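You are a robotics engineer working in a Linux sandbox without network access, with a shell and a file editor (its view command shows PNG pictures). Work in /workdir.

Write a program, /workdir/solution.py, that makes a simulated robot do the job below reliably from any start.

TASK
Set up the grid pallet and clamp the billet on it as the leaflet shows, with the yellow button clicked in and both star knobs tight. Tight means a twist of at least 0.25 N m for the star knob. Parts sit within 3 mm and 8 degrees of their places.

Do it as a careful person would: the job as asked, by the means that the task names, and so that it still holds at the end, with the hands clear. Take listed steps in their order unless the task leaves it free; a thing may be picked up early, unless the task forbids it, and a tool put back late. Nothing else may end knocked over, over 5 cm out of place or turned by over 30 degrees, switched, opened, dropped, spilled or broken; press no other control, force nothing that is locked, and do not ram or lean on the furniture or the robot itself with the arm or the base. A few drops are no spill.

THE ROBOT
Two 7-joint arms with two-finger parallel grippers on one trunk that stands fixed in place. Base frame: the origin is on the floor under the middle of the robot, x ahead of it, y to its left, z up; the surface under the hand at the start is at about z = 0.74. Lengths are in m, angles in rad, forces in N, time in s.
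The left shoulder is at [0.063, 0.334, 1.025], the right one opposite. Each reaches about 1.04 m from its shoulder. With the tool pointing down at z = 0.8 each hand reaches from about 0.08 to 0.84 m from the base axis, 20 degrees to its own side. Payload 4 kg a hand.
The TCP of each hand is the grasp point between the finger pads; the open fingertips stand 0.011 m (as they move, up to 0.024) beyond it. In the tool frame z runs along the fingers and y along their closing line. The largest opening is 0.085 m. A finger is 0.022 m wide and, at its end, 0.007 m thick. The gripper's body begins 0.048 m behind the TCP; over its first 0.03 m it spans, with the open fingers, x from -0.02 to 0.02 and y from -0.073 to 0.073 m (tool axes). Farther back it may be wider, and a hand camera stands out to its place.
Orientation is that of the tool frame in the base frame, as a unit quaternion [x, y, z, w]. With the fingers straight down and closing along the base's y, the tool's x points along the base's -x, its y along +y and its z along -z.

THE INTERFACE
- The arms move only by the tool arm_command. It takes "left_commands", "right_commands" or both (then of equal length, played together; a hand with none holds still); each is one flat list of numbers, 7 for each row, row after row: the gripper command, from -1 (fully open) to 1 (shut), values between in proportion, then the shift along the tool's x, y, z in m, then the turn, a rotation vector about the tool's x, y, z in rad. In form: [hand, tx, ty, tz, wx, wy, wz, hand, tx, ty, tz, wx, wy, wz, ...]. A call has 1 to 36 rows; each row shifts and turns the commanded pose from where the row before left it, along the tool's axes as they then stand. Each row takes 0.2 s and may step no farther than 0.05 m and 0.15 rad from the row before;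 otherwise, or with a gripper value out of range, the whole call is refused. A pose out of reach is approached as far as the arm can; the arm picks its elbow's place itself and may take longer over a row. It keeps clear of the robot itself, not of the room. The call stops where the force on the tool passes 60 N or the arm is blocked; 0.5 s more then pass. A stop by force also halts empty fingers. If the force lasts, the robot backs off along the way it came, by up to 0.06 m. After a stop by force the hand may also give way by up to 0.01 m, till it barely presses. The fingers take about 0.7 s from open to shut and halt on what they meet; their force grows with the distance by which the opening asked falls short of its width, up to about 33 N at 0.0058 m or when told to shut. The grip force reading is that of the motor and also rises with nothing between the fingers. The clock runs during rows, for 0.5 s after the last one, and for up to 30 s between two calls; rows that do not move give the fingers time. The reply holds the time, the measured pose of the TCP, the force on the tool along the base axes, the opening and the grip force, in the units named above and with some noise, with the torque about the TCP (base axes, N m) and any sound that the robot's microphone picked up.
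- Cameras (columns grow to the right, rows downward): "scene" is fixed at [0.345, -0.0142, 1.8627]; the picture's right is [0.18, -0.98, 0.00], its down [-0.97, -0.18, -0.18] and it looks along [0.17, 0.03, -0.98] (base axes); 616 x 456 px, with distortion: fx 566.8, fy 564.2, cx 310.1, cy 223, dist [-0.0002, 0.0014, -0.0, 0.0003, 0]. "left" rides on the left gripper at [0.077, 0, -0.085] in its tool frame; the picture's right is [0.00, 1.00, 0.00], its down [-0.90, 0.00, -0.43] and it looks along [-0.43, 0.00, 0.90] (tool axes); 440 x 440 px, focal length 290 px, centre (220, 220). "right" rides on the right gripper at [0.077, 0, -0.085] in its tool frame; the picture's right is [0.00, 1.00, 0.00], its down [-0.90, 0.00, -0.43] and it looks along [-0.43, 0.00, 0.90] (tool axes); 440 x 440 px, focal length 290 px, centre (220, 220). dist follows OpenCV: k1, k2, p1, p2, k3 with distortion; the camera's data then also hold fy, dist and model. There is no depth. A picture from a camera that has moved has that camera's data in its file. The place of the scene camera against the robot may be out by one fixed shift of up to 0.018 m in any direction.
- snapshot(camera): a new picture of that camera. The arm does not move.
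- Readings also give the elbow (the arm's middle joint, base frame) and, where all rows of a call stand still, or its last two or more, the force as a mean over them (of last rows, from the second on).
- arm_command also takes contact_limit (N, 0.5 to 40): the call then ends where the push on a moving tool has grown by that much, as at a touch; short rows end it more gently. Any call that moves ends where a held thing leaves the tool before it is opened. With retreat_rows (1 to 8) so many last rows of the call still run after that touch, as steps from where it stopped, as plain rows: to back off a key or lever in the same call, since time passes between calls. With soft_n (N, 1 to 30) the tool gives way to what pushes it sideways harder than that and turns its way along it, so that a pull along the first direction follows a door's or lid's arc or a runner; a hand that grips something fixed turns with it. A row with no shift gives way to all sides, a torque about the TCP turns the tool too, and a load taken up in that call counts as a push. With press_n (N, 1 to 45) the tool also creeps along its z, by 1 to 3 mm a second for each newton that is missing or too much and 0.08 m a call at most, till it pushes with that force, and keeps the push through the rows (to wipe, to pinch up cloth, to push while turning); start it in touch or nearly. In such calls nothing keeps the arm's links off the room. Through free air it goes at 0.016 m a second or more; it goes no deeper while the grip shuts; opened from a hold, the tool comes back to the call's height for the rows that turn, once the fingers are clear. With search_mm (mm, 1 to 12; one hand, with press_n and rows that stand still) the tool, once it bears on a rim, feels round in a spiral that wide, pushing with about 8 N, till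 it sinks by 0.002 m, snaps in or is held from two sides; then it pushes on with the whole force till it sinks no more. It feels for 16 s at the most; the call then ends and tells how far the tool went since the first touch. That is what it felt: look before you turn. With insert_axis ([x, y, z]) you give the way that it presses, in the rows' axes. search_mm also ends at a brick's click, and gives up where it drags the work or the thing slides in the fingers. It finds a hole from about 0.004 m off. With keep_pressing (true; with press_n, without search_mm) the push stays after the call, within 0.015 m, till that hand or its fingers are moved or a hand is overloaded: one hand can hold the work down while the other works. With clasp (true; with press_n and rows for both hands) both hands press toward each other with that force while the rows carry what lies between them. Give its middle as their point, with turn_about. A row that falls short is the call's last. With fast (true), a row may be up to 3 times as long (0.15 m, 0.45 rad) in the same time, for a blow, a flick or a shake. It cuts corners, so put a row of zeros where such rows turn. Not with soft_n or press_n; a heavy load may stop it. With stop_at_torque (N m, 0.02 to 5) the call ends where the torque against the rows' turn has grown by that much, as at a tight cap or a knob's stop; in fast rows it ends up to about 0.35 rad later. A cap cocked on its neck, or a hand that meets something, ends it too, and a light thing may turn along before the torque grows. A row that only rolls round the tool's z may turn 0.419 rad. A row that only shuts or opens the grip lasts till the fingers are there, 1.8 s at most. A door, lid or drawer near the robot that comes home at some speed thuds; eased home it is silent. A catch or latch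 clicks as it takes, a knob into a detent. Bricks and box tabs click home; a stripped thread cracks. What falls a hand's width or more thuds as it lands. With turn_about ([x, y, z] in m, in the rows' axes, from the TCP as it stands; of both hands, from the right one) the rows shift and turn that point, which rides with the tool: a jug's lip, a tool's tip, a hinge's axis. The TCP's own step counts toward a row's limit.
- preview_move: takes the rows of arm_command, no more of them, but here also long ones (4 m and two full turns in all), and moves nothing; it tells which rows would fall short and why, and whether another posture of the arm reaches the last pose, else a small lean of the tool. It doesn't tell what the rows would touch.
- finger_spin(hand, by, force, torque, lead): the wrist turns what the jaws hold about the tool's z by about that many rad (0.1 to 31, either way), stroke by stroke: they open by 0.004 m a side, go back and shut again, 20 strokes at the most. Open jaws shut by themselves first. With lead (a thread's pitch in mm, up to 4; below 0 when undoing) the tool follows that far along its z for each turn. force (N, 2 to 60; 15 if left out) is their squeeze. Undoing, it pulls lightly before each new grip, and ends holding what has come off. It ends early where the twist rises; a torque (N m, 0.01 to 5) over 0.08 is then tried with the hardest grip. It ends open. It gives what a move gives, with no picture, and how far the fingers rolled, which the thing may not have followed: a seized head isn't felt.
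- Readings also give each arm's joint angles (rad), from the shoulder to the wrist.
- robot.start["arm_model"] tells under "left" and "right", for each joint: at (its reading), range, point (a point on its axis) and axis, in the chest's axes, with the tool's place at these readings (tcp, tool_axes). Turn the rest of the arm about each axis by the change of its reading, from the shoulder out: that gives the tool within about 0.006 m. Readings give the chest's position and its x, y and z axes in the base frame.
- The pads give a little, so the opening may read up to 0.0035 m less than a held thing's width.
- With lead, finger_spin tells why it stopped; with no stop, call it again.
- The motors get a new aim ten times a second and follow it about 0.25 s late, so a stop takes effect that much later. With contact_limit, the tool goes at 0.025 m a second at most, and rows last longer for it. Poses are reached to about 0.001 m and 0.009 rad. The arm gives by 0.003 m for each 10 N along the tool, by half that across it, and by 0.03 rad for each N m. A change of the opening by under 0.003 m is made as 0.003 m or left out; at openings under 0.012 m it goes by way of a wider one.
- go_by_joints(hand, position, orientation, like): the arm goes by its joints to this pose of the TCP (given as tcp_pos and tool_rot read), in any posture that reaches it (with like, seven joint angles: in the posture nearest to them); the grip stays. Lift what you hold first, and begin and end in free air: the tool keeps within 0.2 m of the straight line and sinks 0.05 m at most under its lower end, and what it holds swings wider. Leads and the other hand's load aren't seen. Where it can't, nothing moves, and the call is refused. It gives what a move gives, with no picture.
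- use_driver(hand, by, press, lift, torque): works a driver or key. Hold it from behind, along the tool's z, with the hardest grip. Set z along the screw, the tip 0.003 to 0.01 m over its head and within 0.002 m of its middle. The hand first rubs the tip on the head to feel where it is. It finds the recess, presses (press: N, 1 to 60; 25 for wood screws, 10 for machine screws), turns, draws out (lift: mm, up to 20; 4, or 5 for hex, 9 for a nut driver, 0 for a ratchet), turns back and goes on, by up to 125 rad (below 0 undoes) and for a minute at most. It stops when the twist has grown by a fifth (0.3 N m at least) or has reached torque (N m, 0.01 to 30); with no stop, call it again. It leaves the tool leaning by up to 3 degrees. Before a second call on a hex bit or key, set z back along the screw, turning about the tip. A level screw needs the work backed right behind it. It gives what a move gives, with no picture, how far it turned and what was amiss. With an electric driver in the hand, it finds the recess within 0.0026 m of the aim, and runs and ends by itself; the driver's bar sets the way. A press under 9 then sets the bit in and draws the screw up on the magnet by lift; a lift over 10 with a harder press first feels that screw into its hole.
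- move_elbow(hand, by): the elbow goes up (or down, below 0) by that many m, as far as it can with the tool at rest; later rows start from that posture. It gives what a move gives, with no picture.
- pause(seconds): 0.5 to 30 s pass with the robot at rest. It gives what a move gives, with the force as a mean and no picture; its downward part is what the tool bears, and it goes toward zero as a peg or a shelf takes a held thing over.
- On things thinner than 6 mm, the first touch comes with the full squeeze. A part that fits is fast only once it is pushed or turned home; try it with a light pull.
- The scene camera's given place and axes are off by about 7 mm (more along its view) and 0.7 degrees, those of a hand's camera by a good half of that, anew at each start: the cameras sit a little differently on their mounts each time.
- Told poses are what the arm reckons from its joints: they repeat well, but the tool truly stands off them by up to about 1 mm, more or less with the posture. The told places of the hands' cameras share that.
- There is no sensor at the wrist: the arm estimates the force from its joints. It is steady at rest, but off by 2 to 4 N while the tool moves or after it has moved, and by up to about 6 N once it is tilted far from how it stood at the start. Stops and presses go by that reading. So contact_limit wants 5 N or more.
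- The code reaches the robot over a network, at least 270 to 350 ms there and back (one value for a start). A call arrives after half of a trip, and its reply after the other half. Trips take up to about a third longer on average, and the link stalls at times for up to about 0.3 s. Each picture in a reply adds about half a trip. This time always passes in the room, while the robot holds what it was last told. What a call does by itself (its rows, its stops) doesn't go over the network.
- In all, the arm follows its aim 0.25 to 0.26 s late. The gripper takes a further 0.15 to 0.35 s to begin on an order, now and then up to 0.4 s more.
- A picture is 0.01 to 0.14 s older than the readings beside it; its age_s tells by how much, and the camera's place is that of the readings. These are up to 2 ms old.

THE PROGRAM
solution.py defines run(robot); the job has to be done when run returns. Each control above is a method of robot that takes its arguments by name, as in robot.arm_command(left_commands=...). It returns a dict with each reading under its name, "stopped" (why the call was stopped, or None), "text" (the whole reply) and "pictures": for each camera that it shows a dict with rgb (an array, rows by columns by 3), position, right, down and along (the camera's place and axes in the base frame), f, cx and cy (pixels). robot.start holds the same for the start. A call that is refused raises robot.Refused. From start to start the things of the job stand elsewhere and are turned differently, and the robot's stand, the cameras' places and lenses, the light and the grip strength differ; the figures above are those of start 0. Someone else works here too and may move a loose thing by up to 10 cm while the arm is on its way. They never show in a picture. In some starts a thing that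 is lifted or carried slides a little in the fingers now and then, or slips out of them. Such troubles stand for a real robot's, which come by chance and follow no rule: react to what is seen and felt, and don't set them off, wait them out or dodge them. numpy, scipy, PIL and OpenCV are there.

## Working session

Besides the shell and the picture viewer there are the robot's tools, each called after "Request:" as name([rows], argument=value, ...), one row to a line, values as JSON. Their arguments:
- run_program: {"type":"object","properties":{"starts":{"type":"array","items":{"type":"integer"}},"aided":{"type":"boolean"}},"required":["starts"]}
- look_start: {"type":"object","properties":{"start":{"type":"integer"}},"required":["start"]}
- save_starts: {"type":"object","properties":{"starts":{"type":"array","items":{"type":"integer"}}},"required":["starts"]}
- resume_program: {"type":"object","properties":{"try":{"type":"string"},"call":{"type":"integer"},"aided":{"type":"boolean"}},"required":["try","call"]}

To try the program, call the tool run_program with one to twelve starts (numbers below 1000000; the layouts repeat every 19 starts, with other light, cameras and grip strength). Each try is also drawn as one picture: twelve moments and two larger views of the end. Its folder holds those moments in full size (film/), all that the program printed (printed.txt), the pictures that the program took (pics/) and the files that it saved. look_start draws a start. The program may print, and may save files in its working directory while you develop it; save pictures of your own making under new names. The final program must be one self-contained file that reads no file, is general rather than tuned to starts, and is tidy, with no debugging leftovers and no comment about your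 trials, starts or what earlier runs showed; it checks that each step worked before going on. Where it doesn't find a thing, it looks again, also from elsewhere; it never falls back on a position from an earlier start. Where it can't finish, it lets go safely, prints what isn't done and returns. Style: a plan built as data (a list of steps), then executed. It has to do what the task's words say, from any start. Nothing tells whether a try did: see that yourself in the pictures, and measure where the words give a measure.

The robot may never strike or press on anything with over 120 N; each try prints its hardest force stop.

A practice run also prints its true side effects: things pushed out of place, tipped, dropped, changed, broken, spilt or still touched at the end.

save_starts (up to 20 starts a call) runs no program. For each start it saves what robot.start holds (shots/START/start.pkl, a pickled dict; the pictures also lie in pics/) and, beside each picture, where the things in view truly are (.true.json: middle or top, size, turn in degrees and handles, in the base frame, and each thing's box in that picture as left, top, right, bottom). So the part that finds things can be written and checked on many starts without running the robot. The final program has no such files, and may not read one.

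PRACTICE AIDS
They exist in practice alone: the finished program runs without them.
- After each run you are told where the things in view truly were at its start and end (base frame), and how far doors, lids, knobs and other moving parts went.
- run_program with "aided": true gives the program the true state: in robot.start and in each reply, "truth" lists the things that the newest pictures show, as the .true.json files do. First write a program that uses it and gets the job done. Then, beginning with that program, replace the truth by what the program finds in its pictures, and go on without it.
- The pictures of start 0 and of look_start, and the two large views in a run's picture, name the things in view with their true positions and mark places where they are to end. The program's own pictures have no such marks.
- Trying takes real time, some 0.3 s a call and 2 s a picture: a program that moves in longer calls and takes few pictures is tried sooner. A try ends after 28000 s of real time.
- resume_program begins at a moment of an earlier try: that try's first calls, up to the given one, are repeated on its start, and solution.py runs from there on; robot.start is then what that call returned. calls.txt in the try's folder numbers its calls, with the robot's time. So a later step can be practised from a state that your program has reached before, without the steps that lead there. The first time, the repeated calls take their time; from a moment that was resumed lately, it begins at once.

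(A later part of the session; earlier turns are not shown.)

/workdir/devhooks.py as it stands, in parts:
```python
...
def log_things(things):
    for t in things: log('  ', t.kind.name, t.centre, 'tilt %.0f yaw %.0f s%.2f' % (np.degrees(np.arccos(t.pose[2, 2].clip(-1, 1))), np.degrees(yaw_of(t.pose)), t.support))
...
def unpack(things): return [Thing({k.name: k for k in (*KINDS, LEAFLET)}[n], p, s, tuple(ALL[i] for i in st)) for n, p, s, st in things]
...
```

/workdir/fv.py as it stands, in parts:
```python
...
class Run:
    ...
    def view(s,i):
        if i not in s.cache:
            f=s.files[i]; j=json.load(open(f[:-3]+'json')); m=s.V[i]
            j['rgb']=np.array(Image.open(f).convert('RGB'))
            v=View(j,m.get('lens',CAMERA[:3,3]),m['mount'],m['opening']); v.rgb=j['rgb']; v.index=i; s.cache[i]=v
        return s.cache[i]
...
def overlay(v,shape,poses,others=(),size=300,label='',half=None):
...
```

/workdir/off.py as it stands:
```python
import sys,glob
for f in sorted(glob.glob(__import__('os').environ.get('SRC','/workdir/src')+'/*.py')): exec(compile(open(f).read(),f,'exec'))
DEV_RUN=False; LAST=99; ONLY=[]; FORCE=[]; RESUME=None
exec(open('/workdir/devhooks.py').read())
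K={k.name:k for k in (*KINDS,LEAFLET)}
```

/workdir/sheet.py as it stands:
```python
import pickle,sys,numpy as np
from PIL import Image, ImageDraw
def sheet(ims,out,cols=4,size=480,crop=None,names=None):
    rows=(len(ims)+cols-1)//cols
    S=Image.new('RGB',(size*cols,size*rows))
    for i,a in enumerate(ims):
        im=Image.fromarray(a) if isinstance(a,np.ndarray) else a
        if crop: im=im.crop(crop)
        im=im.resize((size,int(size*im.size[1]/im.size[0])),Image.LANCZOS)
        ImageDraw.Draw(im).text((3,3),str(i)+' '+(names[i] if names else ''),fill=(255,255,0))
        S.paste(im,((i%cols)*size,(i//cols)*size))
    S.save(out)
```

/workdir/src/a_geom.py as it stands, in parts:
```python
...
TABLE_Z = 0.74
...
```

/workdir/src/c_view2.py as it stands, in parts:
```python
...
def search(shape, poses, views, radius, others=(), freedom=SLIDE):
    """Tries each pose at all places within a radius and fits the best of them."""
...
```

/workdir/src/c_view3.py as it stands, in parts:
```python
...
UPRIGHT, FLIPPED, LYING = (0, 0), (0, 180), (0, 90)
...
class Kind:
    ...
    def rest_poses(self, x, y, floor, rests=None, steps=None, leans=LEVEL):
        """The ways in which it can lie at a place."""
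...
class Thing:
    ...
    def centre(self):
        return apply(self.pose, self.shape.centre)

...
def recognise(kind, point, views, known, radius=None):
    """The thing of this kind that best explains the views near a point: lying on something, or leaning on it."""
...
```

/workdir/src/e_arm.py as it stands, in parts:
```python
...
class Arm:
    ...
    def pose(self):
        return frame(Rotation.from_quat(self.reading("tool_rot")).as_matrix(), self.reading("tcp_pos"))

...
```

Request:
run_program(starts=[205,206,207,208,209,210,211,212], aided=true)

```text
start 205: the program ran to its end; ended at 1595 s after 777 calls; force stops 0; side effects: none; picture: runs/032_start205/film.png
truly, at the start (base frame, m): grid pallet middle [0.648, -0.155, 0.788], turned -84.0 degrees; rest pad middle [0.506, 0.027, 0.751], turned -120.0 degrees; rest pad middle [0.684, 0.079, 0.763], turned 22.0 degrees; rest pad middle [0.671, 0.285, 0.751], turned -98.0 degrees; rest pad middle [0.548, 0.009, 0.751], turned -106.0 degrees; stop pin middle [0.401, -0.172, 0.76], turned 60.0 degrees; stop pin middle [0.459, -0.207, 0.76], turned -4.0 degrees; stop pin middle [0.774, -0.274, 0.76], turned -131.0 degrees; heel post middle [0.438, 0.272, 0.764], turned 157.0 degrees; heel post middle [0.67, 0.234, 0.764], turned 62.0 degrees; aluminium billet middle [0.47, -0.083, 0.752], turned 93.0 degrees; side jaw middle [0.736, -0.545, 0.755], turned -139.0 degrees; strap clamp middle [0.447, 0.082, 0.747], turned 62.0 degrees; thick washer middle [0.771, 0.089, 0.744], turned -77.0 degrees; strap clamp middle [0.479, 0.201, 0.747], turned 32.0 degrees; thick washer middle [0.823, 0.13, 0.744], turned -128.0 degrees
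truly, at the end (base frame, m): grid pallet middle [0.648, -0.155, 0.788], turned -84.0 degrees; side jaw middle [0.736, -0.545, 0.755], turned -139.0 degrees; strap clamp middle [0.447, 0.082, 0.747], turned 62.0 degrees; thick washer middle [0.771, 0.089, 0.744], turned -77.0 degrees; strap clamp middle [0.479, 0.201, 0.747], turned 32.0 degrees; thick washer middle [0.823, 0.13, 0.744], turned -128.0 degrees; star knob middle [0.565, -0.409, 0.751], turned -75.0 degrees; star knob middle [0.51, -0.261, 0.751], turned -110.0 degrees; jaw holder middle [0.48, -0.43, 0.751], turned -90.0 degrees; pin holder middle [0.67, -0.4, 0.751], turned -90.0 degrees
mount the stop pin on E4: the stop pin slipped out of the fingers
mount the heel post on A3: the heel post slipped out of the fingers
mount the billet on the pads: the billet slipped out of the fingers
mount the billet on the pads: the billet isn't where it was
mount the billet on the pads: the billet isn't where it was
mount the billet on the pads: the billet isn't where it was
mount the billet on the pads: the billet isn't where it was
mount the billet on the pads: the billet isn't where it was
not done: mount the billet on the pads
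not done: mount the side jaw on C1 and E1
not done: inspect the billet on the pads
not done: mount the strap clamp on B3
not done: mount the strap clamp on F3
not done: inspect the strap clamp on the studs
not done: mount the washer on B3
not done: mount the washer on F3
not done: inspect the washer on the studs
not done: mount the star knob on B3
not done: mount the star knob on F3
not done: tighten the star knob on B3
not done: tighten the star knob on F3

start 206: the program ran to its end; ended at 2833 s after 1322 calls; force stops 0; side effects: none; picture: runs/032_start206/film.png
truly, at the start (base frame, m): grid pallet middle [0.545, -0.135, 0.788], turned -92.0 degrees; rest pad middle [0.414, 0.078, 0.751], turned -98.0 degrees; rest pad middle [0.63, 0.013, 0.751], turned 54.0 degrees; rest pad middle [0.671, 0.137, 0.751], turned -128.0 degrees; rest pad middle [0.502, 0.113, 0.751], turned -13.0 degrees; stop pin middle [0.398, -0.33, 0.76], turned -84.0 degrees; stop pin middle [0.538, -0.498, 0.76], turned 112.0 degrees; stop pin middle [0.69, -0.417, 0.76], turned 77.0 degrees; heel post middle [0.387, 0.243, 0.764], turned -43.0 degrees; heel post middle [0.426, 0.203, 0.764], turned 139.0 degrees; aluminium billet middle [0.386, -0.037, 0.752], turned -68.0 degrees; side jaw middle [0.299, -0.548, 0.755], turned 171.0 degrees; strap clamp middle [0.452, 0.107, 0.747], turned -71.0 degrees; thick washer middle [0.347, 0.191, 0.744], turned 63.0 degrees; strap clamp middle [0.34, 0.078, 0.747], turned 9.0 degrees; thick washer middle [0.393, 0.132, 0.744], turned 3.0 degrees
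truly, at the end (base frame, m): grid pallet middle [0.545, -0.135, 0.788], turned -92.0 degrees; stop pin middle [0.576, -0.166, 0.775], turned 40.0 degrees; stop pin middle [0.518, -0.075, 0.775], turned 150.0 degrees; stop pin middle [0.577, -0.107, 0.775], turned 93.0 degrees; heel post middle [0.543, -0.225, 0.778], turned 87.0 degrees; heel post middle [0.549, -0.045, 0.778], turned 85.0 degrees; aluminium billet middle [0.538, -0.136, 0.789], turned -92.0 degrees; side jaw middle [0.493, -0.134, 0.773], turned -92.0 degrees; strap clamp middle [0.548, -0.071, 0.808], turned 88.0 degrees; thick washer middle [0.548, -0.076, 0.82], turned 90.0 degrees; strap clamp middle [0.544, -0.2, 0.808], turned -92.0 degrees; thick washer middle [0.537, -0.146, 0.805], turned -115.0 degrees; star knob middle [0.337, -0.244, 0.751], turned -130.0 degrees; star knob middle [0.461, -0.506, 0.751], turned -23.0 degrees; data button middle [0.603, -0.228, 0.767], turned -106.0 degrees; jaw holder middle [0.351, -0.452, 0.751], turned -81.0 degrees
mount the rest pad on E2: the rest pad slipped out of the fingers
mount the billet on the pads: the billet slipped out of the fingers
mount the side jaw on C1 and E1: the side jaw slipped out of the fingers
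mount the strap clamp on B3: the strap clamp slipped out of the fingers
mount the strap clamp on F3: the strap clamp isn't where it was
mount the strap clamp on F3: the strap clamp slipped out of the fingers
mount the washer on B3: the washer slipped out of the fingers
mount the washer on F3: the washer slipped out of the fingers
mount the washer on F3: no washer is to be seen
mount the washer on F3: no washer is to be seen
mount the washer on F3: no washer is to be seen
mount the washer on F3: no washer is to be seen
mount the washer on F3: no washer is to be seen
not done: mount the washer on F3
not done: inspect the washer on the studs
not done: mount the star knob on B3
not done: mount the star knob on F3
not done: tighten the star knob on B3
not done: tighten the star knob on F3

start 207: the program ran to its end; ended at 1221 s after 604 calls; force stops 0; side effects: none; picture: runs/032_start207/film.png
truly, at the start (base frame, m): grid pallet middle [0.671, -0.089, 0.788], turned 74.0 degrees; rest pad middle [0.763, 0.31, 0.751], turned 172.0 degrees; rest pad middle [0.761, 0.069, 0.751], turned 73.0 degrees; rest pad middle [0.395, 0.08, 0.751], turned -87.0 degrees; rest pad middle [0.517, 0.197, 0.751], turned 53.0 degrees; stop pin middle [0.747, -0.38, 0.76], turned 45.0 degrees; stop pin middle [0.584, -0.439, 0.76], turned -169.0 degrees; stop pin middle [0.734, -0.262, 0.76], turned 61.0 degrees; heel post middle [0.558, 0.335, 0.764], turned -76.0 degrees; heel post middle [0.755, 0.223, 0.764], turned 26.0 degrees; aluminium billet middle [0.496, -0.136, 0.752], turned 71.0 degrees; side jaw middle [0.477, -0.344, 0.755], turned 129.0 degrees; strap clamp middle [0.475, 0.071, 0.747], turned -37.0 degrees; thick washer middle [0.629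, 0.353, 0.744], turned -82.0 degrees; strap clamp middle [0.494, 0.301, 0.747], turned 106.0 degrees; thick washer middle [0.813, 0.143, 0.744], turned 168.0 degrees
truly, at the end (base frame, m): grid pallet middle [0.671, -0.089, 0.788], turned 74.0 degrees; rest pad middle [0.706, -0.069, 0.766], turned 87.0 degrees; rest pad middle [0.69, -0.126, 0.766], turned 168.0 degrees; rest pad middle [0.661, -0.118, 0.766], turned -154.0 degrees; rest pad middle [0.678, -0.06, 0.766], turned 98.0 degrees; stop pin middle [0.649, -0.051, 0.775], turned 52.0 degrees; stop pin middle [0.682, -0.155, 0.775], turned -127.0 degrees; stop pin middle [0.632, -0.11, 0.775], turned 31.0 degrees; heel post middle [0.644, -0.175, 0.778], turned -55.0 degrees; heel post middle [0.695, -0.002, 0.778], turned 54.0 degrees; aluminium billet middle [0.496, -0.136, 0.752], turned 71.0 degrees; side jaw middle [0.477, -0.344, 0.755], turned 129.0 degrees; strap clamp middle [0.475, 0.071, 0.747], turned -37.0 degrees; thick washer middle [0.629, 0.353, 0.744], turned -82.0 degrees; strap clamp middle [0.494, 0.301, 0.747], turned 106.0 degrees; thick washer middle [0.813, 0.143, 0.744], turned 168.0 degrees
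mount the rest pad on C2: the rest pad doesn't go in
mount the stop pin on C4: the stop pin slipped out of the fingers
mount the stop pin on E4: the stop pin slipped out of the fingers
mount the heel post on G3: the heel post slipped out of the fingers
mount the button on G5: the button slipped out of the fingers
click the button on G5: the button doesn't sit right
click the button on G5: the button doesn't sit right
click the button on G5: the button doesn't sit right
click the button on G5: the button doesn't sit right
click the button on G5: the button doesn't sit right
click the button on G5: the button doesn't sit right
not done: mount the button on G5
not done: click the button on G5
not done: inspect the pallet on the table
not done: mount the billet on the pads
not done: mount the side jaw on C1 and E1
not done: inspect the billet on the pads
not done: mount the strap clamp on B3
not done: mount the strap clamp on F3
not done: inspect the strap clamp on the studs
not done: mount the washer on B3
not done: mount the washer on F3
not done: inspect the washer on the studs
not done: mount the star knob on B3
not done: mount the star knob on F3
not done: tighten the star knob on B3
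not done: tighten the star knob on F3

start 208: the program ran to its end; ended at 1451 s after 779 calls; force stops 0; side effects: none; picture: runs/032_start208/film.png
truly, at the start (base frame, m): grid pallet middle [0.628, -0.03, 0.788], turned -90.0 degrees; rest pad middle [0.671, 0.128, 0.751], turned -112.0 degrees; rest pad middle [0.759, 0.256, 0.751], turned -71.0 degrees; rest pad middle [0.488, 0.293, 0.751], turned 117.0 degrees; rest pad middle [0.401, 0.11, 0.751], turned 148.0 degrees; stop pin middle [0.759, 0.055, 0.76], turned 74.0 degrees; stop pin middle [0.689, -0.182, 0.76], turned 141.0 degrees; stop pin middle [0.736, -0.343, 0.76], turned 134.0 degrees; heel post middle [0.508, 0.152, 0.764], turned 38.0 degrees; heel post middle [0.567, 0.289, 0.764], turned -178.0 degrees; aluminium billet middle [0.464, -0.102, 0.752], turned 120.0 degrees; side jaw middle [0.549, -0.308, 0.755], turned 117.0 degrees; strap clamp middle [0.767, 0.35, 0.747], turned -168.0 degrees; thick washer middle [0.431, 0.026, 0.744], turned -151.0 degrees; strap clamp middle [0.542, 0.286, 0.747], turned 118.0 degrees; thick washer middle [0.469, 0.218, 0.744], turned 81.0 degrees
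truly, at the end (base frame, m): grid pallet middle [0.629, -0.03, 0.788], turned -90.0 degrees; rest pad middle [0.63, -0.06, 0.766], turned 119.0 degrees; rest pad middle [0.6, 0.0, 0.766], turned -31.0 degrees; rest pad middle [0.63, 0.0, 0.766], turned 78.0 degrees; rest pad middle [0.424, 0.187, 0.754], turned 175.0 degrees; stop pin middle [0.759, 0.055, 0.76], turned 74.0 degrees; stop pin middle [0.689, -0.182, 0.76], turned 141.0 degrees; stop pin middle [0.736, -0.343, 0.76], turned 134.0 degrees; heel post middle [0.508, 0.152, 0.764], turned 38.0 degrees; aluminium billet middle [0.464, -0.102, 0.752], turned 120.0 degrees; side jaw middle [0.549, -0.308, 0.755], turned 117.0 degrees; strap clamp middle [0.767, 0.35, 0.747], turned -168.0 degrees; thick washer middle [0.431, 0.026, 0.744], turned -151.0 degrees; thick washer middle [0.469, 0.218, 0.744], turned 81.0 degrees; star knob middle [0.784, -0.166, 0.751], turned -92.0 degrees; star knob middle [0.619, -0.427, 0.751], turned 123.0 degrees
mount the rest pad on C3: the rest pad isn't where it was
mount the rest pad on E2: no rest pad is to be seen
mount the rest pad on E2: no rest pad is to be seen
mount the rest pad on E2: no rest pad is to be seen
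mount the rest pad on E2: no rest pad is to be seen
mount the rest pad on E2: no rest pad is to be seen
mount the rest pad on E2: no rest pad is to be seen
not done: mount the rest pad on E2
not done: mount the stop pin on B2
not done: mount the stop pin on C4
not done: mount the stop pin on E4
not done: mount the heel post on A3
not done: mount the heel post on G3
not done: mount the button on G5
not done: click the button on G5
not done: inspect the pallet on the table
not done: mount the billet on the pads
not done: mount the side jaw on C1 and E1
not done: inspect the billet on the pads
not done: mount the strap clamp on B3
not done: mount the strap clamp on F3
not done: inspect the strap clamp on the studs
not done: mount the washer on B3
not done: mount the washer on F3
not done: inspect the washer on the studs
not done: mount the star knob on B3
not done: mount the star knob on F3
not done: tighten the star knob on B3
not done: tighten the star knob on F3

start 209: the program ran to its end; ended at 2656 s after 1274 calls; force stops 0; side effects: none; picture: runs/032_start209/film.png
truly, at the start (base frame, m): grid pallet middle [0.57, 0.009, 0.788], turned -105.0 degrees; rest pad middle [0.444, 0.309, 0.751], turned -152.0 degrees; rest pad middle [0.385, 0.203, 0.751], turned 70.0 degrees; rest pad middle [0.391, 0.249, 0.751], turned -21.0 degrees; rest pad middle [0.393, 0.394, 0.751], turned 76.0 degrees; stop pin middle [0.581, -0.217, 0.76], turned 178.0 degrees; stop pin middle [0.719, -0.412, 0.76], turned 161.0 degrees; stop pin middle [0.582, -0.419, 0.76], turned -60.0 degrees; heel post middle [0.463, 0.148, 0.749], turned 9.0 degrees; heel post middle [0.46, 0.418, 0.764], turned -143.0 degrees; aluminium billet middle [0.403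, -0.045, 0.752], turned -93.0 degrees; side jaw middle [0.363, -0.151, 0.755], turned 7.0 degrees; strap clamp middle [0.661, 0.434, 0.747], turned 143.0 degrees; thick washer middle [0.381, 0.06, 0.744], turned 60.0 degrees; strap clamp middle [0.567, 0.435, 0.747], turned -175.0 degrees; thick washer middle [0.46, 0.182, 0.744], turned 54.0 degrees
truly, at the end (base frame, m): grid pallet middle [0.57, 0.009, 0.788], turned -105.0 degrees; rest pad middle [0.55, 0.045, 0.765], turned 94.0 degrees; stop pin middle [0.592, -0.028, 0.775], turned -168.0 degrees; stop pin middle [0.558, 0.075, 0.775], turned -72.0 degrees; stop pin middle [0.607, 0.03, 0.775], turned -107.0 degrees; heel post middle [0.594, 0.095, 0.778], turned -59.0 degrees; heel post middle [0.548, -0.079, 0.778], turned -43.0 degrees; aluminium billet middle [0.563, 0.011, 0.789], turned -105.0 degrees; side jaw middle [0.519, 0.022, 0.773], turned -105.0 degrees; strap clamp middle [0.556, -0.053, 0.808], turned -104.0 degrees; thick washer middle [0.586, 0.067, 0.82], turned -154.0 degrees; strap clamp middle [0.588, 0.07, 0.808], turned 76.0 degrees; thick washer middle [0.524, 0.03, 0.797], turned -29.0 degrees; star knob middle [0.802, -0.283, 0.751], turned 90.0 degrees; star knob middle [0.355, -0.332, 0.751], turned -148.0 degrees; data button middle [0.606, -0.094, 0.767], turned 31.0 degrees
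mount the rest pad on C3: the rest pad slipped out of the fingers
mount the rest pad on C3: the rest pad slipped out of the fingers
mount the heel post on A3: the heel post slipped out of the fingers
mount the button on G5: the button lies otherwise than it seemed
mount the billet on the pads: the billet slipped out of the fingers
mount the strap clamp on B3: the strap clamp slipped out of the fingers
mount the washer on F3: the washer slipped out of the fingers
mount the washer on F3: no washer is to be seen
mount the washer on F3: no washer is to be seen
mount the washer on F3: no washer is to be seen
mount the washer on F3: no washer is to be seen
mount the washer on F3: no washer is to be seen
not done: mount the washer on F3
not done: inspect the washer on the studs
not done: mount the star knob on B3
not done: mount the star knob on F3
not done: tighten the star knob on B3
not done: tighten the star knob on F3

start 210: the program ran to its end; ended at 1091 s after 495 calls; force stops 0; side effects: none; picture: runs/032_start210/film.png
truly, at the start (base frame, m): grid pallet middle [0.501, -0.069, 0.788], turned -90.0 degrees; rest pad middle [0.443, 0.26, 0.751], turned -37.0 degrees; rest pad middle [0.653, 0.031, 0.751], turned -68.0 degrees; rest pad middle [0.316, 0.142, 0.76], turned -56.0 degrees; rest pad middle [0.649, -0.075, 0.751], turned 167.0 degrees; stop pin middle [0.413, -0.247, 0.76], turned -63.0 degrees; stop pin middle [0.522, -0.26, 0.76], turned -161.0 degrees; stop pin middle [0.671, -0.383, 0.76], turned 1.0 degrees; heel post middle [0.356, 0.145, 0.764], turned -54.0 degrees; heel post middle [0.411, 0.175, 0.764], turned -59.0 degrees; aluminium billet middle [0.339, 0.032, 0.752], turned -99.0 degrees; side jaw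 middle [0.454, -0.407, 0.755], turned 92.0 degrees; strap clamp middle [0.65, 0.322, 0.747], turned -42.0 degrees; thick washer middle [0.309, 0.146, 0.744], turned -161.0 degrees; strap clamp middle [0.458, 0.107, 0.747], turned 179.0 degrees; thick washer middle [0.364, 0.204, 0.744], turned 46.0 degrees
truly, at the end (base frame, m): grid pallet middle [0.501, -0.069, 0.788], turned -90.0 degrees; stop pin middle [0.532, -0.098, 0.775], turned 32.0 degrees; stop pin middle [0.472, -0.009, 0.775], turned -147.0 degrees; stop pin middle [0.532, -0.038, 0.775], turned 22.0 degrees; heel post middle [0.503, -0.158, 0.778], turned 170.0 degrees; heel post middle [0.502, 0.021, 0.778], turned -7.0 degrees; aluminium billet middle [0.495, -0.07, 0.789], turned -90.0 degrees; side jaw middle [0.468, -0.193, 0.775], turned -97.0 degrees; strap clamp middle [0.65, 0.322, 0.747], turned -42.0 degrees; thick washer middle [0.309, 0.146, 0.744], turned -161.0 degrees; strap clamp middle [0.458, 0.107, 0.747], turned 179.0 degrees; thick washer middle [0.364, 0.204, 0.744], turned 46.0 degrees; star knob middle [0.362, -0.284, 0.751], turned 29.0 degrees; star knob middle [0.502, -0.519, 0.751], turned 5.0 degrees; data button middle [0.562, -0.159, 0.767], turned 64.0 degrees; jaw holder middle [0.38, -0.38, 0.751], turned -90.0 degrees
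mount the rest pad on E2: the rest pad lies otherwise than it seemed
mount the billet on the pads: the billet slipped out of the fingers
mount the side jaw on C1 and E1: the side jaw slipped out of the fingers
mount the side jaw on C1 and E1: the fingers met something beside the side jaw
mount the side jaw on C1 and E1: the fingers met something beside the side jaw
mount the side jaw on C1 and E1: the side jaw lies otherwise than it seemed
mount the side jaw on C1 and E1: the side jaw lies otherwise than it seemed
mount the side jaw on C1 and E1: the fingers met something beside the side jaw
not done: mount the side jaw on C1 and E1
not done: inspect the billet on the pads
not done: mount the strap clamp on B3
not done: mount the strap clamp on F3
not done: inspect the strap clamp on the studs
not done: mount the washer on B3
not done: mount the washer on F3
not done: inspect the washer on the studs
not done: mount the star knob on B3
not done: mount the star knob on F3
not done: tighten the star knob on B3
not done: tighten the star knob on F3

start 211: the program ran to its end; ended at 3015 s after 1367 calls; force stops 0; side effects: none; picture: runs/032_start211/film.png
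truly, at the start (base frame, m): grid pallet middle [0.569, -0.073, 0.788], turned -92.0 degrees; rest pad middle [0.435, 0.15, 0.751], turned -173.0 degrees; rest pad middle [0.484, 0.243, 0.751], turned 73.0 degrees; rest pad middle [0.34, 0.082, 0.751], turned -16.0 degrees; rest pad middle [0.402, 0.014, 0.751], turned 65.0 degrees; stop pin middle [0.351, -0.256, 0.76], turned -126.0 degrees; stop pin middle [0.689, -0.292, 0.76], turned -16.0 degrees; stop pin middle [0.6, -0.229, 0.76], turned 38.0 degrees; heel post middle [0.485, 0.297, 0.764], turned 37.0 degrees; heel post middle [0.339, 0.039, 0.764], turned -36.0 degrees; aluminium billet middle [0.397, -0.109, 0.752], turned -159.0 degrees; side jaw middle [0.738, -0.397, 0.755], turned -22.0 degrees; strap clamp middle [0.515, 0.113, 0.747], turned 120.0 degrees; thick washer middle [0.739, 0.208, 0.744], turned -58.0 degrees; strap clamp middle [0.811, 0.153, 0.747], turned 53.0 degrees; thick washer middle [0.544, 0.384, 0.744], turned -60.0 degrees
truly, at the end (base frame, m): grid pallet middle [0.569, -0.073, 0.788], turned -92.0 degrees; stop pin middle [0.599, -0.104, 0.775], turned 43.0 degrees; stop pin middle [0.542, -0.011, 0.775], turned -141.0 degrees; stop pin middle [0.601, -0.044, 0.775], turned 5.0 degrees; heel post middle [0.574, 0.017, 0.778], turned 81.0 degrees; heel post middle [0.566, -0.163, 0.778], turned -147.0 degrees; aluminium billet middle [0.562, -0.071, 0.789], turned 88.0 degrees; side jaw middle [0.517, -0.071, 0.773], turned -92.0 degrees; strap clamp middle [0.574, -0.01, 0.808], turned 88.0 degrees; thick washer middle [0.628, -0.051, 0.769], turned -132.0 degrees; strap clamp middle [0.568, -0.136, 0.808], turned -92.0 degrees; thick washer middle [0.573, -0.013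, 0.82], turned -103.0 degrees; star knob middle [0.706, -0.056, 0.751], turned -69.0 degrees; star knob middle [0.494, -0.479, 0.751], turned -143.0 degrees; data button middle [0.627, -0.166, 0.767], turned -86.0 degrees; jaw holder middle [0.43, -0.38, 0.751], turned -90.0 degrees
mount the rest pad on C2: the rest pad slipped out of the fingers
mount the rest pad on E2: the rest pad isn't where it was
mount the rest pad on E2: the rest pad lies otherwise than it seemed
mount the button on G5: the button slipped out of the fingers
mount the button on G5: the button lies otherwise than it seemed
mount the billet on the pads: the billet slipped out of the fingers
mount the billet on the pads: the fingers met something beside the billet
mount the strap clamp on B3: the strap clamp slipped out of the fingers
mount the washer on F3: the washer slipped out of the fingers
mount the washer on F3: no washer is to be seen
mount the washer on F3: no washer is to be seen
mount the washer on F3: no washer is to be seen
mount the washer on F3: no washer is to be seen
mount the washer on F3: no washer is to be seen
not done: mount the washer on F3
not done: inspect the washer on the studs
not done: mount the star knob on B3
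not done: mount the star knob on F3
not done: tighten the star knob on B3
not done: tighten the star knob on F3

start 212: the program ran to its end; ended at 2806 s after 1330 calls; force stops 0; side effects: none; picture: runs/032_start212/film.png
truly, at the start (base frame, m): grid pallet middle [0.5, -0.064, 0.788], turned 151.0 degrees; rest pad middle [0.76, 0.148, 0.754], turned 64.0 degrees; rest pad middle [0.336, 0.371, 0.751], turned 63.0 degrees; rest pad middle [0.251, 0.306, 0.751], turned 55.0 degrees; rest pad middle [0.346, 0.324, 0.751], turned -164.0 degrees; stop pin middle [0.626, -0.403, 0.76], turned -38.0 degrees; stop pin middle [0.511, -0.234, 0.76], turned 75.0 degrees; stop pin middle [0.355, -0.292, 0.76], turned 19.0 degrees; heel post middle [0.357, 0.221, 0.764], turned -94.0 degrees; heel post middle [0.381, 0.137, 0.764], turned -112.0 degrees; aluminium billet middle [0.29, -0.035, 0.752], turned 116.0 degrees; side jaw middle [0.362, -0.527, 0.755], turned -164.0 degrees; strap clamp middle [0.754, 0.212, 0.747], turned -5.0 degrees; thick washer middle [0.605, 0.172, 0.744], turned -73.0 degrees; strap clamp middle [0.595, 0.338, 0.747], turned 65.0 degrees; thick washer middle [0.378, 0.382, 0.744], turned 172.0 degrees
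truly, at the end (base frame, m): grid pallet middle [0.5, -0.064, 0.788], turned 151.0 degrees; rest pad middle [0.488, -0.025, 0.766], turned 91.0 degrees; rest pad middle [0.473, -0.05, 0.766], turned 166.0 degrees; stop pin middle [0.566, -0.069, 0.775], turned 40.0 degrees; stop pin middle [0.511, -0.106, 0.775], turned 139.0 degrees; stop pin middle [0.458, -0.077, 0.775], turned 163.0 degrees; heel post middle [0.421, -0.022, 0.778], turned 93.0 degrees; heel post middle [0.578, -0.109, 0.778], turned 177.0 degrees; aluminium billet middle [0.497, -0.036, 0.811], turned 150.0 degrees; side jaw middle [0.362, -0.527, 0.755], turned -164.0 degrees; strap clamp middle [0.754, 0.212, 0.747], turned -5.0 degrees; thick washer middle [0.605, 0.172, 0.744], turned -73.0 degrees; strap clamp middle [0.595, 0.338, 0.747], turned 65.0 degrees; thick washer middle [0.378, 0.382, 0.744], turned 172.0 degrees; star knob middle [0.289, -0.271, 0.751], turned 136.0 degrees; star knob middle [0.311, -0.198, 0.751], turned -37.0 degrees
mount the rest pad on C2: the rest pad isn't where it was
mount the rest pad on E2: the rest pad lies otherwise than it seemed
mount the stop pin on E4: the stop pin slipped out of the fingers
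mount the billet on the pads: the billet slipped out of the fingers
mount the billet on the pads: the billet isn't where it was
mount the billet on the pads: the billet isn't where it was
mount the billet on the pads: the billet isn't where it was
mount the billet on the pads: the billet isn't where it was
mount the billet on the pads: the billet isn't where it was
a rest pad has left its seat
a rest pad has left its seat
not done: mount the rest pad on E3
not done: mount the rest pad on E2
not done: mount the billet on the pads
not done: mount the side jaw on C1 and E1
not done: inspect the billet on the pads
not done: mount the strap clamp on B3
not done: mount the strap clamp on F3
not done: inspect the strap clamp on the studs
not done: mount the washer on B3
not done: mount the washer on F3
not done: inspect the washer on the studs
not done: mount the star knob on B3
not done: mount the star knob on F3
not done: tighten the star knob on B3
not done: tighten the star knob on F3
```

```bash
cd /workdir; f() { echo == $1; grep -vE '^   c|^seated| pallet pallet| held ' runs/032_start$1/log.txt | sed -n "/STEP $2 /,\$p" | sed -E 's/\[([0-9]+), [0-9, ]*, ([0-9]+)\]/[\1..\2]/' | cut -c1-140 | head -$3; }; grep -m4 '^   rest pad' runs/032_start208/log.txt; f 208 0 36; f 207 9 22;  f 205 12 14; f 212 12 14; f 210 13 24
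```

```text
   rest pad [0.489 0.29  0.751] tilt 0 yaw -0 s0.76
   rest pad [0.76  0.253 0.751] tilt 0 yaw -0 s0.74
   rest pad [0.403 0.109 0.753] tilt 0 yaw 1 s0.73
   rest pad [0.672 0.127 0.753] tilt 0 yaw -0 s0.63
== 208
STEP 0 mount the rest pad on C3 call 38 real 218
HOP c38 rest pad C3 left last cost 4.1 from [0.403 0.109 0.753] [-69.  -0.  -0.] to [0.63  0.001 0.765] [-90.  -0.  -0.] w19
 fit#0 sight rest pad s0.07 d [-20.3   0.4  -3.5] r [-0.3 90.  -1.9]
MISHAP the rest pad isn't where it was
closer rest pad [0.426 0.19  0.755] lacking 1 [20..22]
search rest pad [0.403 0.109 0.753] lacking 1 [17..19]
closer rest pad [0.428 0.19  0.755] lacking 1 [35..37]
closer rest pad [ 0.612 -0.176  0.755] lacking 1 [38..40]
search rest pad [0.403 0.109 0.753] lacking 1 [23..34]
closer rest pad [0.428 0.192 0.755] lacking 1 [59..61]
search rest pad [0.403 0.109 0.753] lacking 1 [41..58]
HOP c155 rest pad C3 left last cost 4.1 from [0.489 0.29  0.751] [-50.  -0.  -0.] to [0.63  0.001 0.765] [-90.  -0.  -0.] w19
 fit#1 sight rest pad s0.76 d [-1.8  0.7  0.7] r [ 0.  0. -1.]
 fit#7 placed e10 rest pad s0.57 d [ 0.  -0.4  0. ] r [ 0.  -0.   0.2]
STEP 1 mount the rest pad on E3 call 177 real 557
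HOP c177 rest pad E3 left last cost 4.3 from [0.672 0.127 0.753] [60.  0. -0.] to [ 0.629 -0.061  0.765] [-70.   0.  -0.] w19
 fit#8 sight rest pad s0.76 d [ 0.  -0.1 -1. ] r [-0.1 -0.   0.5]
 fit#14 placed e14 rest pad s0.62 d [-0.3 -0.4  0.1] r [0.  0.  0.1]
STEP 2 mount the rest pad on C2 call 195 real 608
HOP c195 rest pad C2 left last cost 4.5 from [0.76  0.253 0.751] [-10.   0.   0.] to [ 0.599 -0.001  0.765] [30. -0. -0.] w19
 fit#15 sight rest pad s0.78 d [-0.7  0.7  0.7] r [-0.   0.   1.9]
 fit#21 placed e20 rest pad s0.68 d [ 0.4 -0.4  0.1] r [-0.   0.  -1.1]
STEP 3 mount the rest pad on E2 call 213 real 652
closer rest pad [0.428 0.19  0.755] lacking 1 [89..91]
closer rest pad [ 0.61  -0.178  0.755] lacking 1 [92..94]
search rest pad None lacking 1 [77..88]
closer rest pad [0.428 0.192 0.755] lacking 1 [113..115]
search rest pad None lacking 1 [95..112]
MISHAP no rest pad is to be seen
closer rest pad [0.428 0.19  0.755] lacking 1 [128..130]
closer rest pad [ 0.608 -0.18   0.755] lacking 1 [131..133]
search rest pad None lacking 1 [116..127]
closer rest pad [0.428 0.192 0.755] lacking 1 [152..154]
search rest pad None lacking 1 [134..151]
MISHAP no rest pad is to be seen
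closer rest pad [0.428 0.19  0.755] lacking 1 [167..169]
== 207
STEP 9 mount the button on G5 call 338 real 1272
HOP c338 button G5 left last cost 9.8 from [ 0.445 -0.246  0.75 ] [157. -40.   0.] to [0.638 0.014 0.765] [-106.   50.    0.] w20
 fit#81 sight button s0.71 d [-0.4  1.3  1.4] r [0.  0.  0.7]
DROP button [ 0.541 -0.096  0.798] 163 mm from the seat
MISHAP the button slipped out of the fingers
search button [ 0.541 -0.096  0.799] lacking 0 [87..89]
   button [ 0.508 -0.126  0.764] tilt 0 yaw 4 s0.75
HOP c364 button G5 left last cost 3.5 from [ 0.508 -0.126  0.764] [-126.    0.   -0.] to [0.638 0.014 0.765] [14.  0.  0.] w20
 fit#82 sight button s0.74 d [-0.2  1.2  2.2] r [ 0.2  0.  -5. ]
 fit#89 placed e19 button s0.66 d [0.8 0.  3.7] r [-0.   0.   0.8]
STEP 10 click the button on G5 call 386 real 1415
click [ 1.029 -0.282  7.192] [False, False]
click [ 3.729 -1.982  7.092] [False, False]
 fit#92 placed e18 button s0.66 d [ 2.7 -2.6  0.1] r [ 0.   0.  -1.5]
 fit#94 placed e74 button s0.79 d [ 3.2 -2.6  0.7] r [-0.   0.  -3.2]
 fit#95 placed e75 button s0.79 d [ 3.2 -2.6  0.8] r [ 0.   0.4 -3.2]
MISHAP the button doesn't sit right
HOP c405 button G5 left last cost 3.5 from [0.641 0.012 0.767] [-9.  0.  0.] to [0.637 0.015 0.765] [-6.  0.  0.] w20
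 fit#96 sight button s0.73 d [-0.1 -0.4  0.6] r [ -0.    0.3 170.3]
 fit#103 placed e21 button s0.70 d [-0.  -0.1  0.1] r [-0.   0.  -1.5]
click [ 0.94  -0.265 10.528] [False, False]
click [ 4.24  -1.265 10.728] [False, False]
== 205
STEP 12 mount the billet on the pads call 312 real 984
HOP c312 billet the pads right last cost 3.1 from [ 0.47  -0.084  0.751] [93.  0.  0.] to [ 0.642 -0.156  0.776] [-84.   0.   0.] w58
 fit#91 sight billet s0.86 d [ 0.2 -0.7 -0.4] r [ 0.2 -0.2  0.1]
DROP billet [ 0.519 -0.106  0.817] 130 mm from the seat
MISHAP the billet slipped out of the fingers
closer billet [ 0.494 -0.108  0.764] lacking 1 [88..90]
search billet [ 0.519 -0.106  0.817] lacking 1 [85..87]
closer billet [ 0.496 -0.104  0.764] lacking 1 [103..105]
closer billet [ 0.362 -0.72   0.764] lacking 1 [106..108]
closer billet [ 0.48  -0.63   0.764] lacking 1 [109..111]
search billet [ 0.519 -0.106  0.817] lacking 1 [91..102]
closer billet [ 0.496 -0.106  0.764] lacking 1 [130..132]
search billet [ 0.519 -0.106  0.817] lacking 1 [112..129]
closer billet [ 0.496 -0.104  0.764] lacking 1 [145..147]
== 212
STEP 12 mount the billet on the pads call 366 real 1190
HOP c366 billet the pads left last cost 3.1 from [ 0.29  -0.037  0.751] [-64.  -0.   0.] to [ 0.502 -0.058  0.775] [-29.  -0.   0.] w58
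 fit#95 sight billet s0.89 d [ 0.2  3.2 -1.2] r [0.1 0.3 0.3]
DROP billet [ 0.47  -0.051  0.861] 33 mm from the seat
MISHAP the billet slipped out of the fingers
closer billet [0.268 0.008 0.764] lacking 1 [99..101]
search billet [ 0.472 -0.053  0.864] lacking 1 [96..98]
closer billet [ 0.212 -0.566  0.764] lacking 1 [114..116]
closer billet [0.292 0.034 0.764] lacking 1 [117..119]
closer billet [ 0.27  -0.382  0.764] lacking 1 [120..122]
search billet [ 0.472 -0.053  0.864] lacking 1 [102..113]
closer billet [0.288 0.04  0.764] lacking 1 [141..143]
closer billet [ 0.272 -0.408  0.764] lacking 1 [144..146]
closer billet [ 0.528 -0.514  0.764] lacking 1 [147..149]
== 210
STEP 13 mount the side jaw on C1 and E1 call 334 real 1120
HOP c334 side jaw C1 and E1 right stop cost 8.4 from [ 0.454 -0.406  0.753] [ 2. -2. -0.] to [ 0.452 -0.266  0.751] [-90. -46.   0.] w84
 fit#93 sight side jaw s0.85 d [-0.9  0.4  0.8] r [ 0.1 -0.2  0.2]
HOP c355 side jaw C1 and E1 left last cost 3.6 from [ 0.452 -0.256  0.754] [-90.  24.   0.] to [ 0.442 -0.068  0.764] [-180.  -10.   -0.] w8
 fit#95 sight side jaw s0.81 d [-0.1 -1.4 -1.5] r [ 0.5  0.  -0.3]
DROP side jaw [ 0.449 -0.185  0.808] 119 mm from the seat
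MISHAP the side jaw slipped out of the fingers
search side jaw [ 0.45  -0.185  0.808] lacking 0 [96..98]
   side jaw [ 0.475 -0.204  0.771] tilt 83 yaw -80 s0.73
HOP c383 side jaw C1 and E1 right stop cost 12.7 from [ 0.475 -0.204  0.771] [ 10. -23.  27.] to [ 0.649 -0.217  0.751] [120.  26.   0.] w84
 fit#96 sight side jaw s0.85 d [-0.1  0.1  0.2] r [-0.5 -0.7 -0.4]
MISHAP the fingers met something beside the side jaw
HOP c417 side jaw C1 and E1 right stop cost 13.5 from [ 0.475 -0.203  0.771] [-170.   12.  -26.] to [ 0.649 -0.217  0.751] [-60. -36.   0.] 
 fit#97 sight side jaw s0.80 d [-2.1  4.4  1.9] r [4.2 1.5 3.7]
MISHAP the fingers met something beside the side jaw
HOP c444 side jaw C1 and E1 right stop cost 14.5 from [ 0.473 -0.199  0.773] [13.  7. 31.] to [ 0.644 -0.218  0.751] [90. 56.  0.] w84
 fit#98 sight side jaw s0.65 d [-10.3   3.6  -2.9] r [123.2 -48.9 108.2]
MISHAP the side jaw lies otherwise than it seemed
HOP c450 side jaw C1 and E1 right last cost 8.9 from [ 0.463 -0.195  0.77 ] [ 0. -3. 29.] to [ 0.442 -0.068  0.764] [-180.    0.   -0.] w84
 fit#99 sight side jaw s0.79 d [-3.8 -1.6  3.4] r [-129.5   61.5 -108.5]
MISHAP the side jaw lies otherwise than it seemed
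HOP c456 side jaw C1 and E1 right stop cost 13.6 from [ 0.459 -0.197  0.774] [  0. -19.  30.] to [ 0.649 -0.217  0.751] [120.  36.   0.] w84
 fit#100 sight side jaw s0.80 d [ 0.1 -0.   0.2] r [ 0.1  0.2 -0. ]
MISHAP the fingers met something beside the side jaw
```

```bash
cd /workdir; export OMP_NUM_THREADS=1 OPENBLAS_NUM_THREADS=1; cat > mv.py <<'E'
"""mv.py run i i i run i i [half=px] -> v/a.png"""
from fv import *
ims=[]
for a in sys.argv[1:]:
    if '_' in a: R=Run(a)
    else: ims.append(Image.fromarray(R.view(int(a)).rgb))
sheet(ims,'v/a.png',int(os.environ.get('N',4)),int(os.environ.get('SZ',380)))
E
python3 mv.py 032_start208 20 21 22 035_ 2>/dev/null; python3 mv.py 032_start208 20 21 22 032_start205 88 89 90 032_start212 96 97 98 032_start210 96 97 98 032_start207 94 95 96 97
```

```text
(no output)
```

View /workdir/v/a.png

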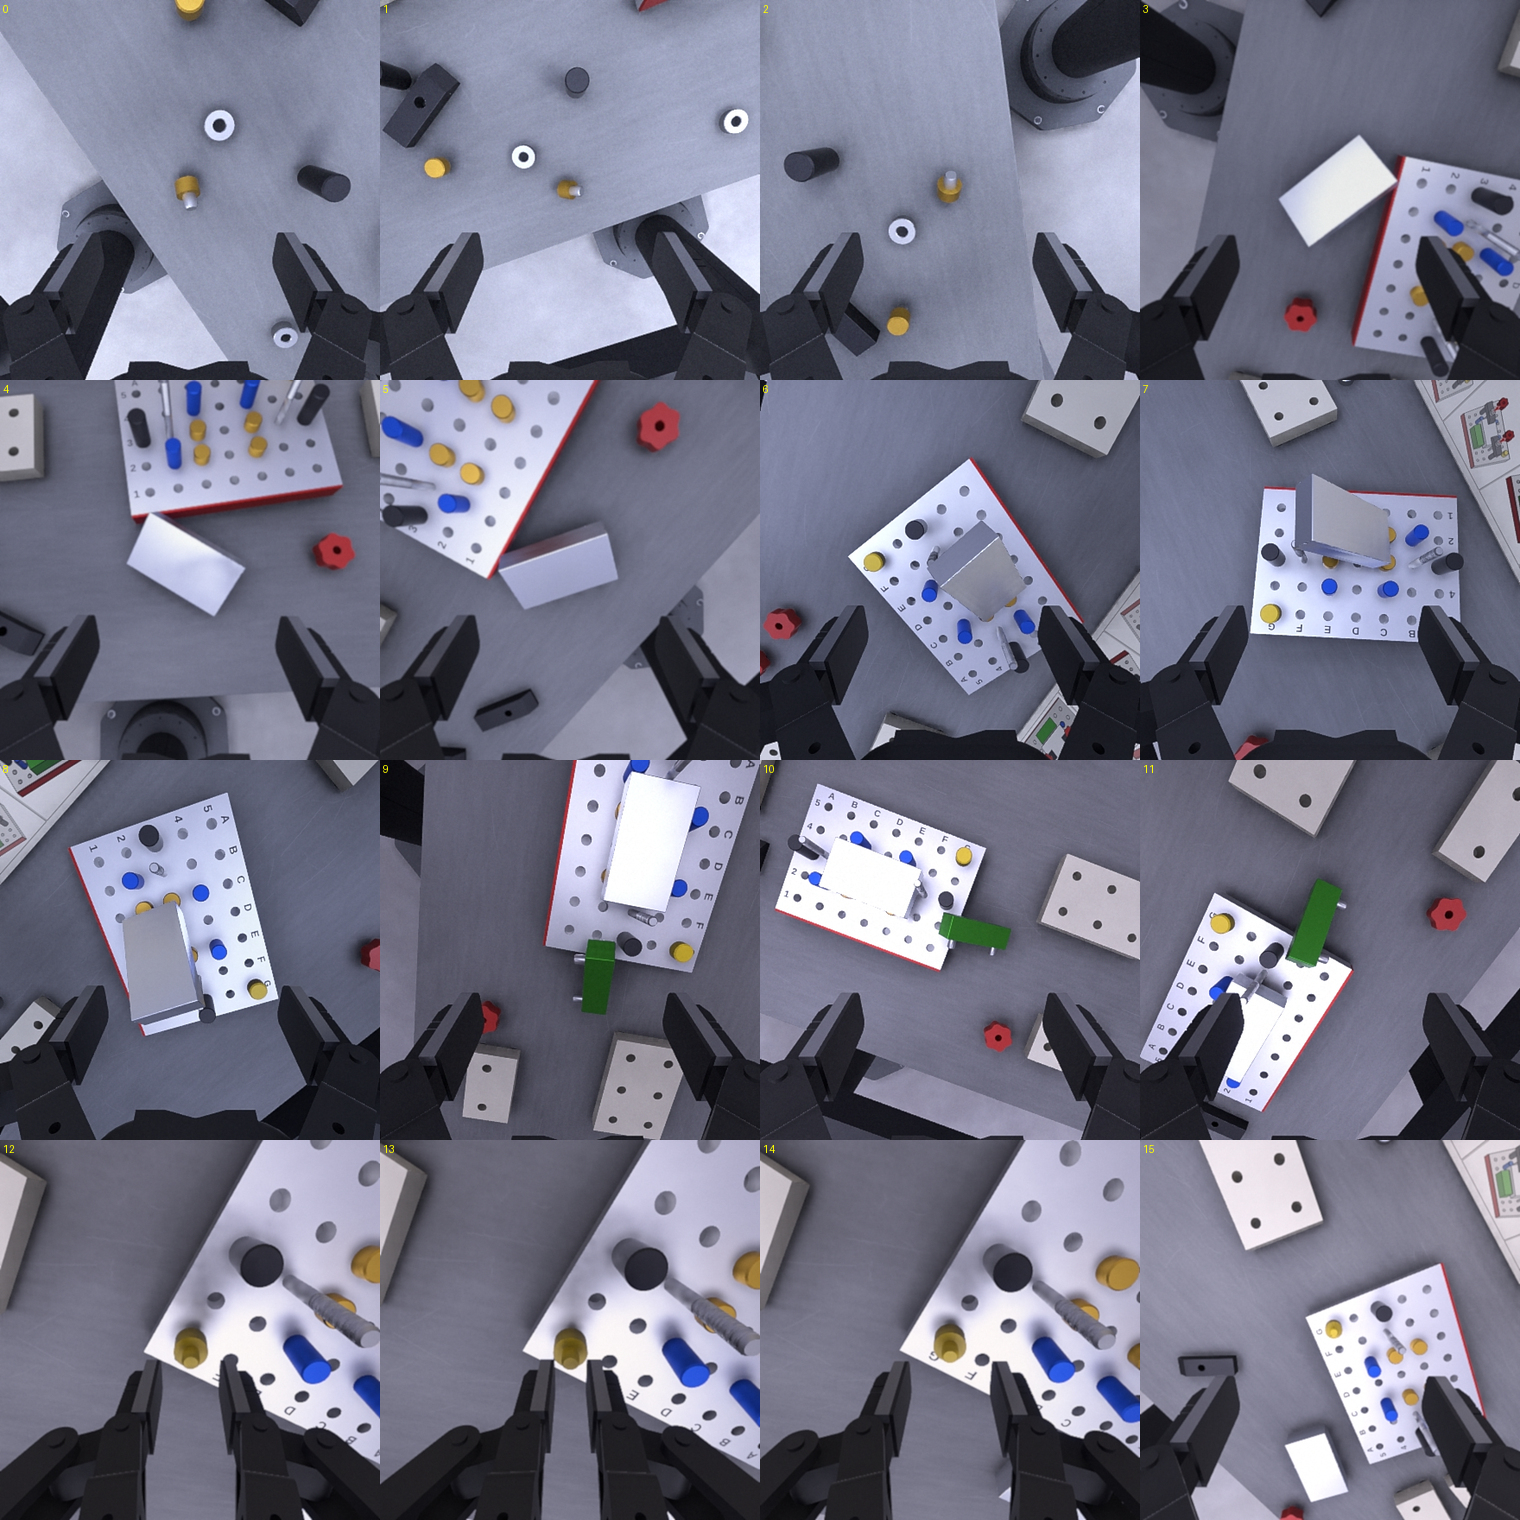

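```bash
cd /workdir; export OMP_NUM_THREADS=1 OPENBLAS_NUM_THREADS=1; grep -h "^click" runs/02[89]*/log.txt runs/03[012]*/log.txt | awk '{print $(NF-2),$(NF-1),$NF}' | tr -d '[],' | awk '{printf "%.1f%s ", $1, ($2=="True"||$3=="True")?"s":"-"}'; echo; cat > cases.py <<'E'
from fv import *
import off,time
def state(R,view):
    """things known at the last fit before a view, less nothing"""
    f=[f for f in R.F if max(f['views'])<view][-1]
    return unpack(f['things'])
def case(run,kind,idx,near):
    R=Run(run); things=state(R,idx[0]); k=K[kind]
    gone=min((t for t in things if t.kind is k and not t.steps),key=lambda t:norm(t.centre[:2]-near))
    return k,[R.view(i) for i in idx],[t for t in things if t is not gone],R
E
cat > t4.py <<'E'
from cases import *
off.DEBUG=1
k,V,T,R=case('032_start208','rest pad',[20,21,22],(.403,.109))
t=recognise(k,np.array([.426,.19,.755]),V,T); log_things([t])
ims=[overlay(v,k.shape,[t.pose],T) for v in V]
m=search(k.shape,k.rest_poses(.424,.187,TABLE_Z,[FLIPPED]),V,0.01,T); print(m.support,m.evidence,m.pose[:3,3])
ims+=[overlay(v,k.shape,[m.pose],T) for v in V[:2]]
k,V,T,R=case('032_start205','billet',[88,89,90],(.47,-.08))
t=recognise(k,np.array([.494,-.108,.764]),V,T); log_things([t])
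ims+=[overlay(v,k.shape,[t.pose],T) for v in V]
sheet(ims,'v/a.png',5,300)
E
python3 t4.py; sed -n 1,200p src/b_shapes.py | grep -n "Paint\|^BRASS\|^STEEL\|^YELLOW\|^METAL\|^BLACK\|^BRIGHT" -A0
```

```text
-0.4s 0.2s -4.0s -0.0s -4.1s 0.1s -0.4s -0.3s -0.8s -1.1s -0.2s -0.6s -0.3s -0.6s -0.2s 0.3s 0.3s 0.0s -0.4s -0.5s 0.0s -0.0s -0.3s -4.0s -0.1s -1.6s 0.0s -0.3s -0.2s 0.7s -0.6s -3.6s 0.0- 0.4s 0.0s -0.3s 0.0s -0.4s 7.2- 7.1- 10.5- 10.7- 10.1- 10.3- 7.2- 7.1- 7.2- 7.4- 10.9- 10.9- -0.4s -0.2s -0.1s 0.0s 
rest pad [0.426 0.19  0.755] 0.74 3 [0.428 0.194 0.748] 0.37 0.37 -15
   rest pad [0.428 0.194 0.748] tilt 68 yaw -117 s0.37
0.32873535907466483 -29.171412539569086 [0.425 0.191 0.752]
billet [ 0.494 -0.108  0.764] 0.74 3 [ 0.502 -0.106  0.752] 1.0 0.42 -15
   billet [ 0.502 -0.106  0.752] tilt 0 yaw 56 s0.42
12:class Paint(NamedTuple):
--
19:BLUE, GREEN, RED, YELLOW = (Paint(channel, 1) for channel in range(1, 5))
20:BLACK, BRIGHT, BRASS = Paint(GREY, -1), Paint(GREY, 1), YELLOW._replace(sides=0.4)
21:METAL, STEEL = Paint(GREY, 0, sides=0.1), Paint(GREY, 0, exactness=0.2)
```

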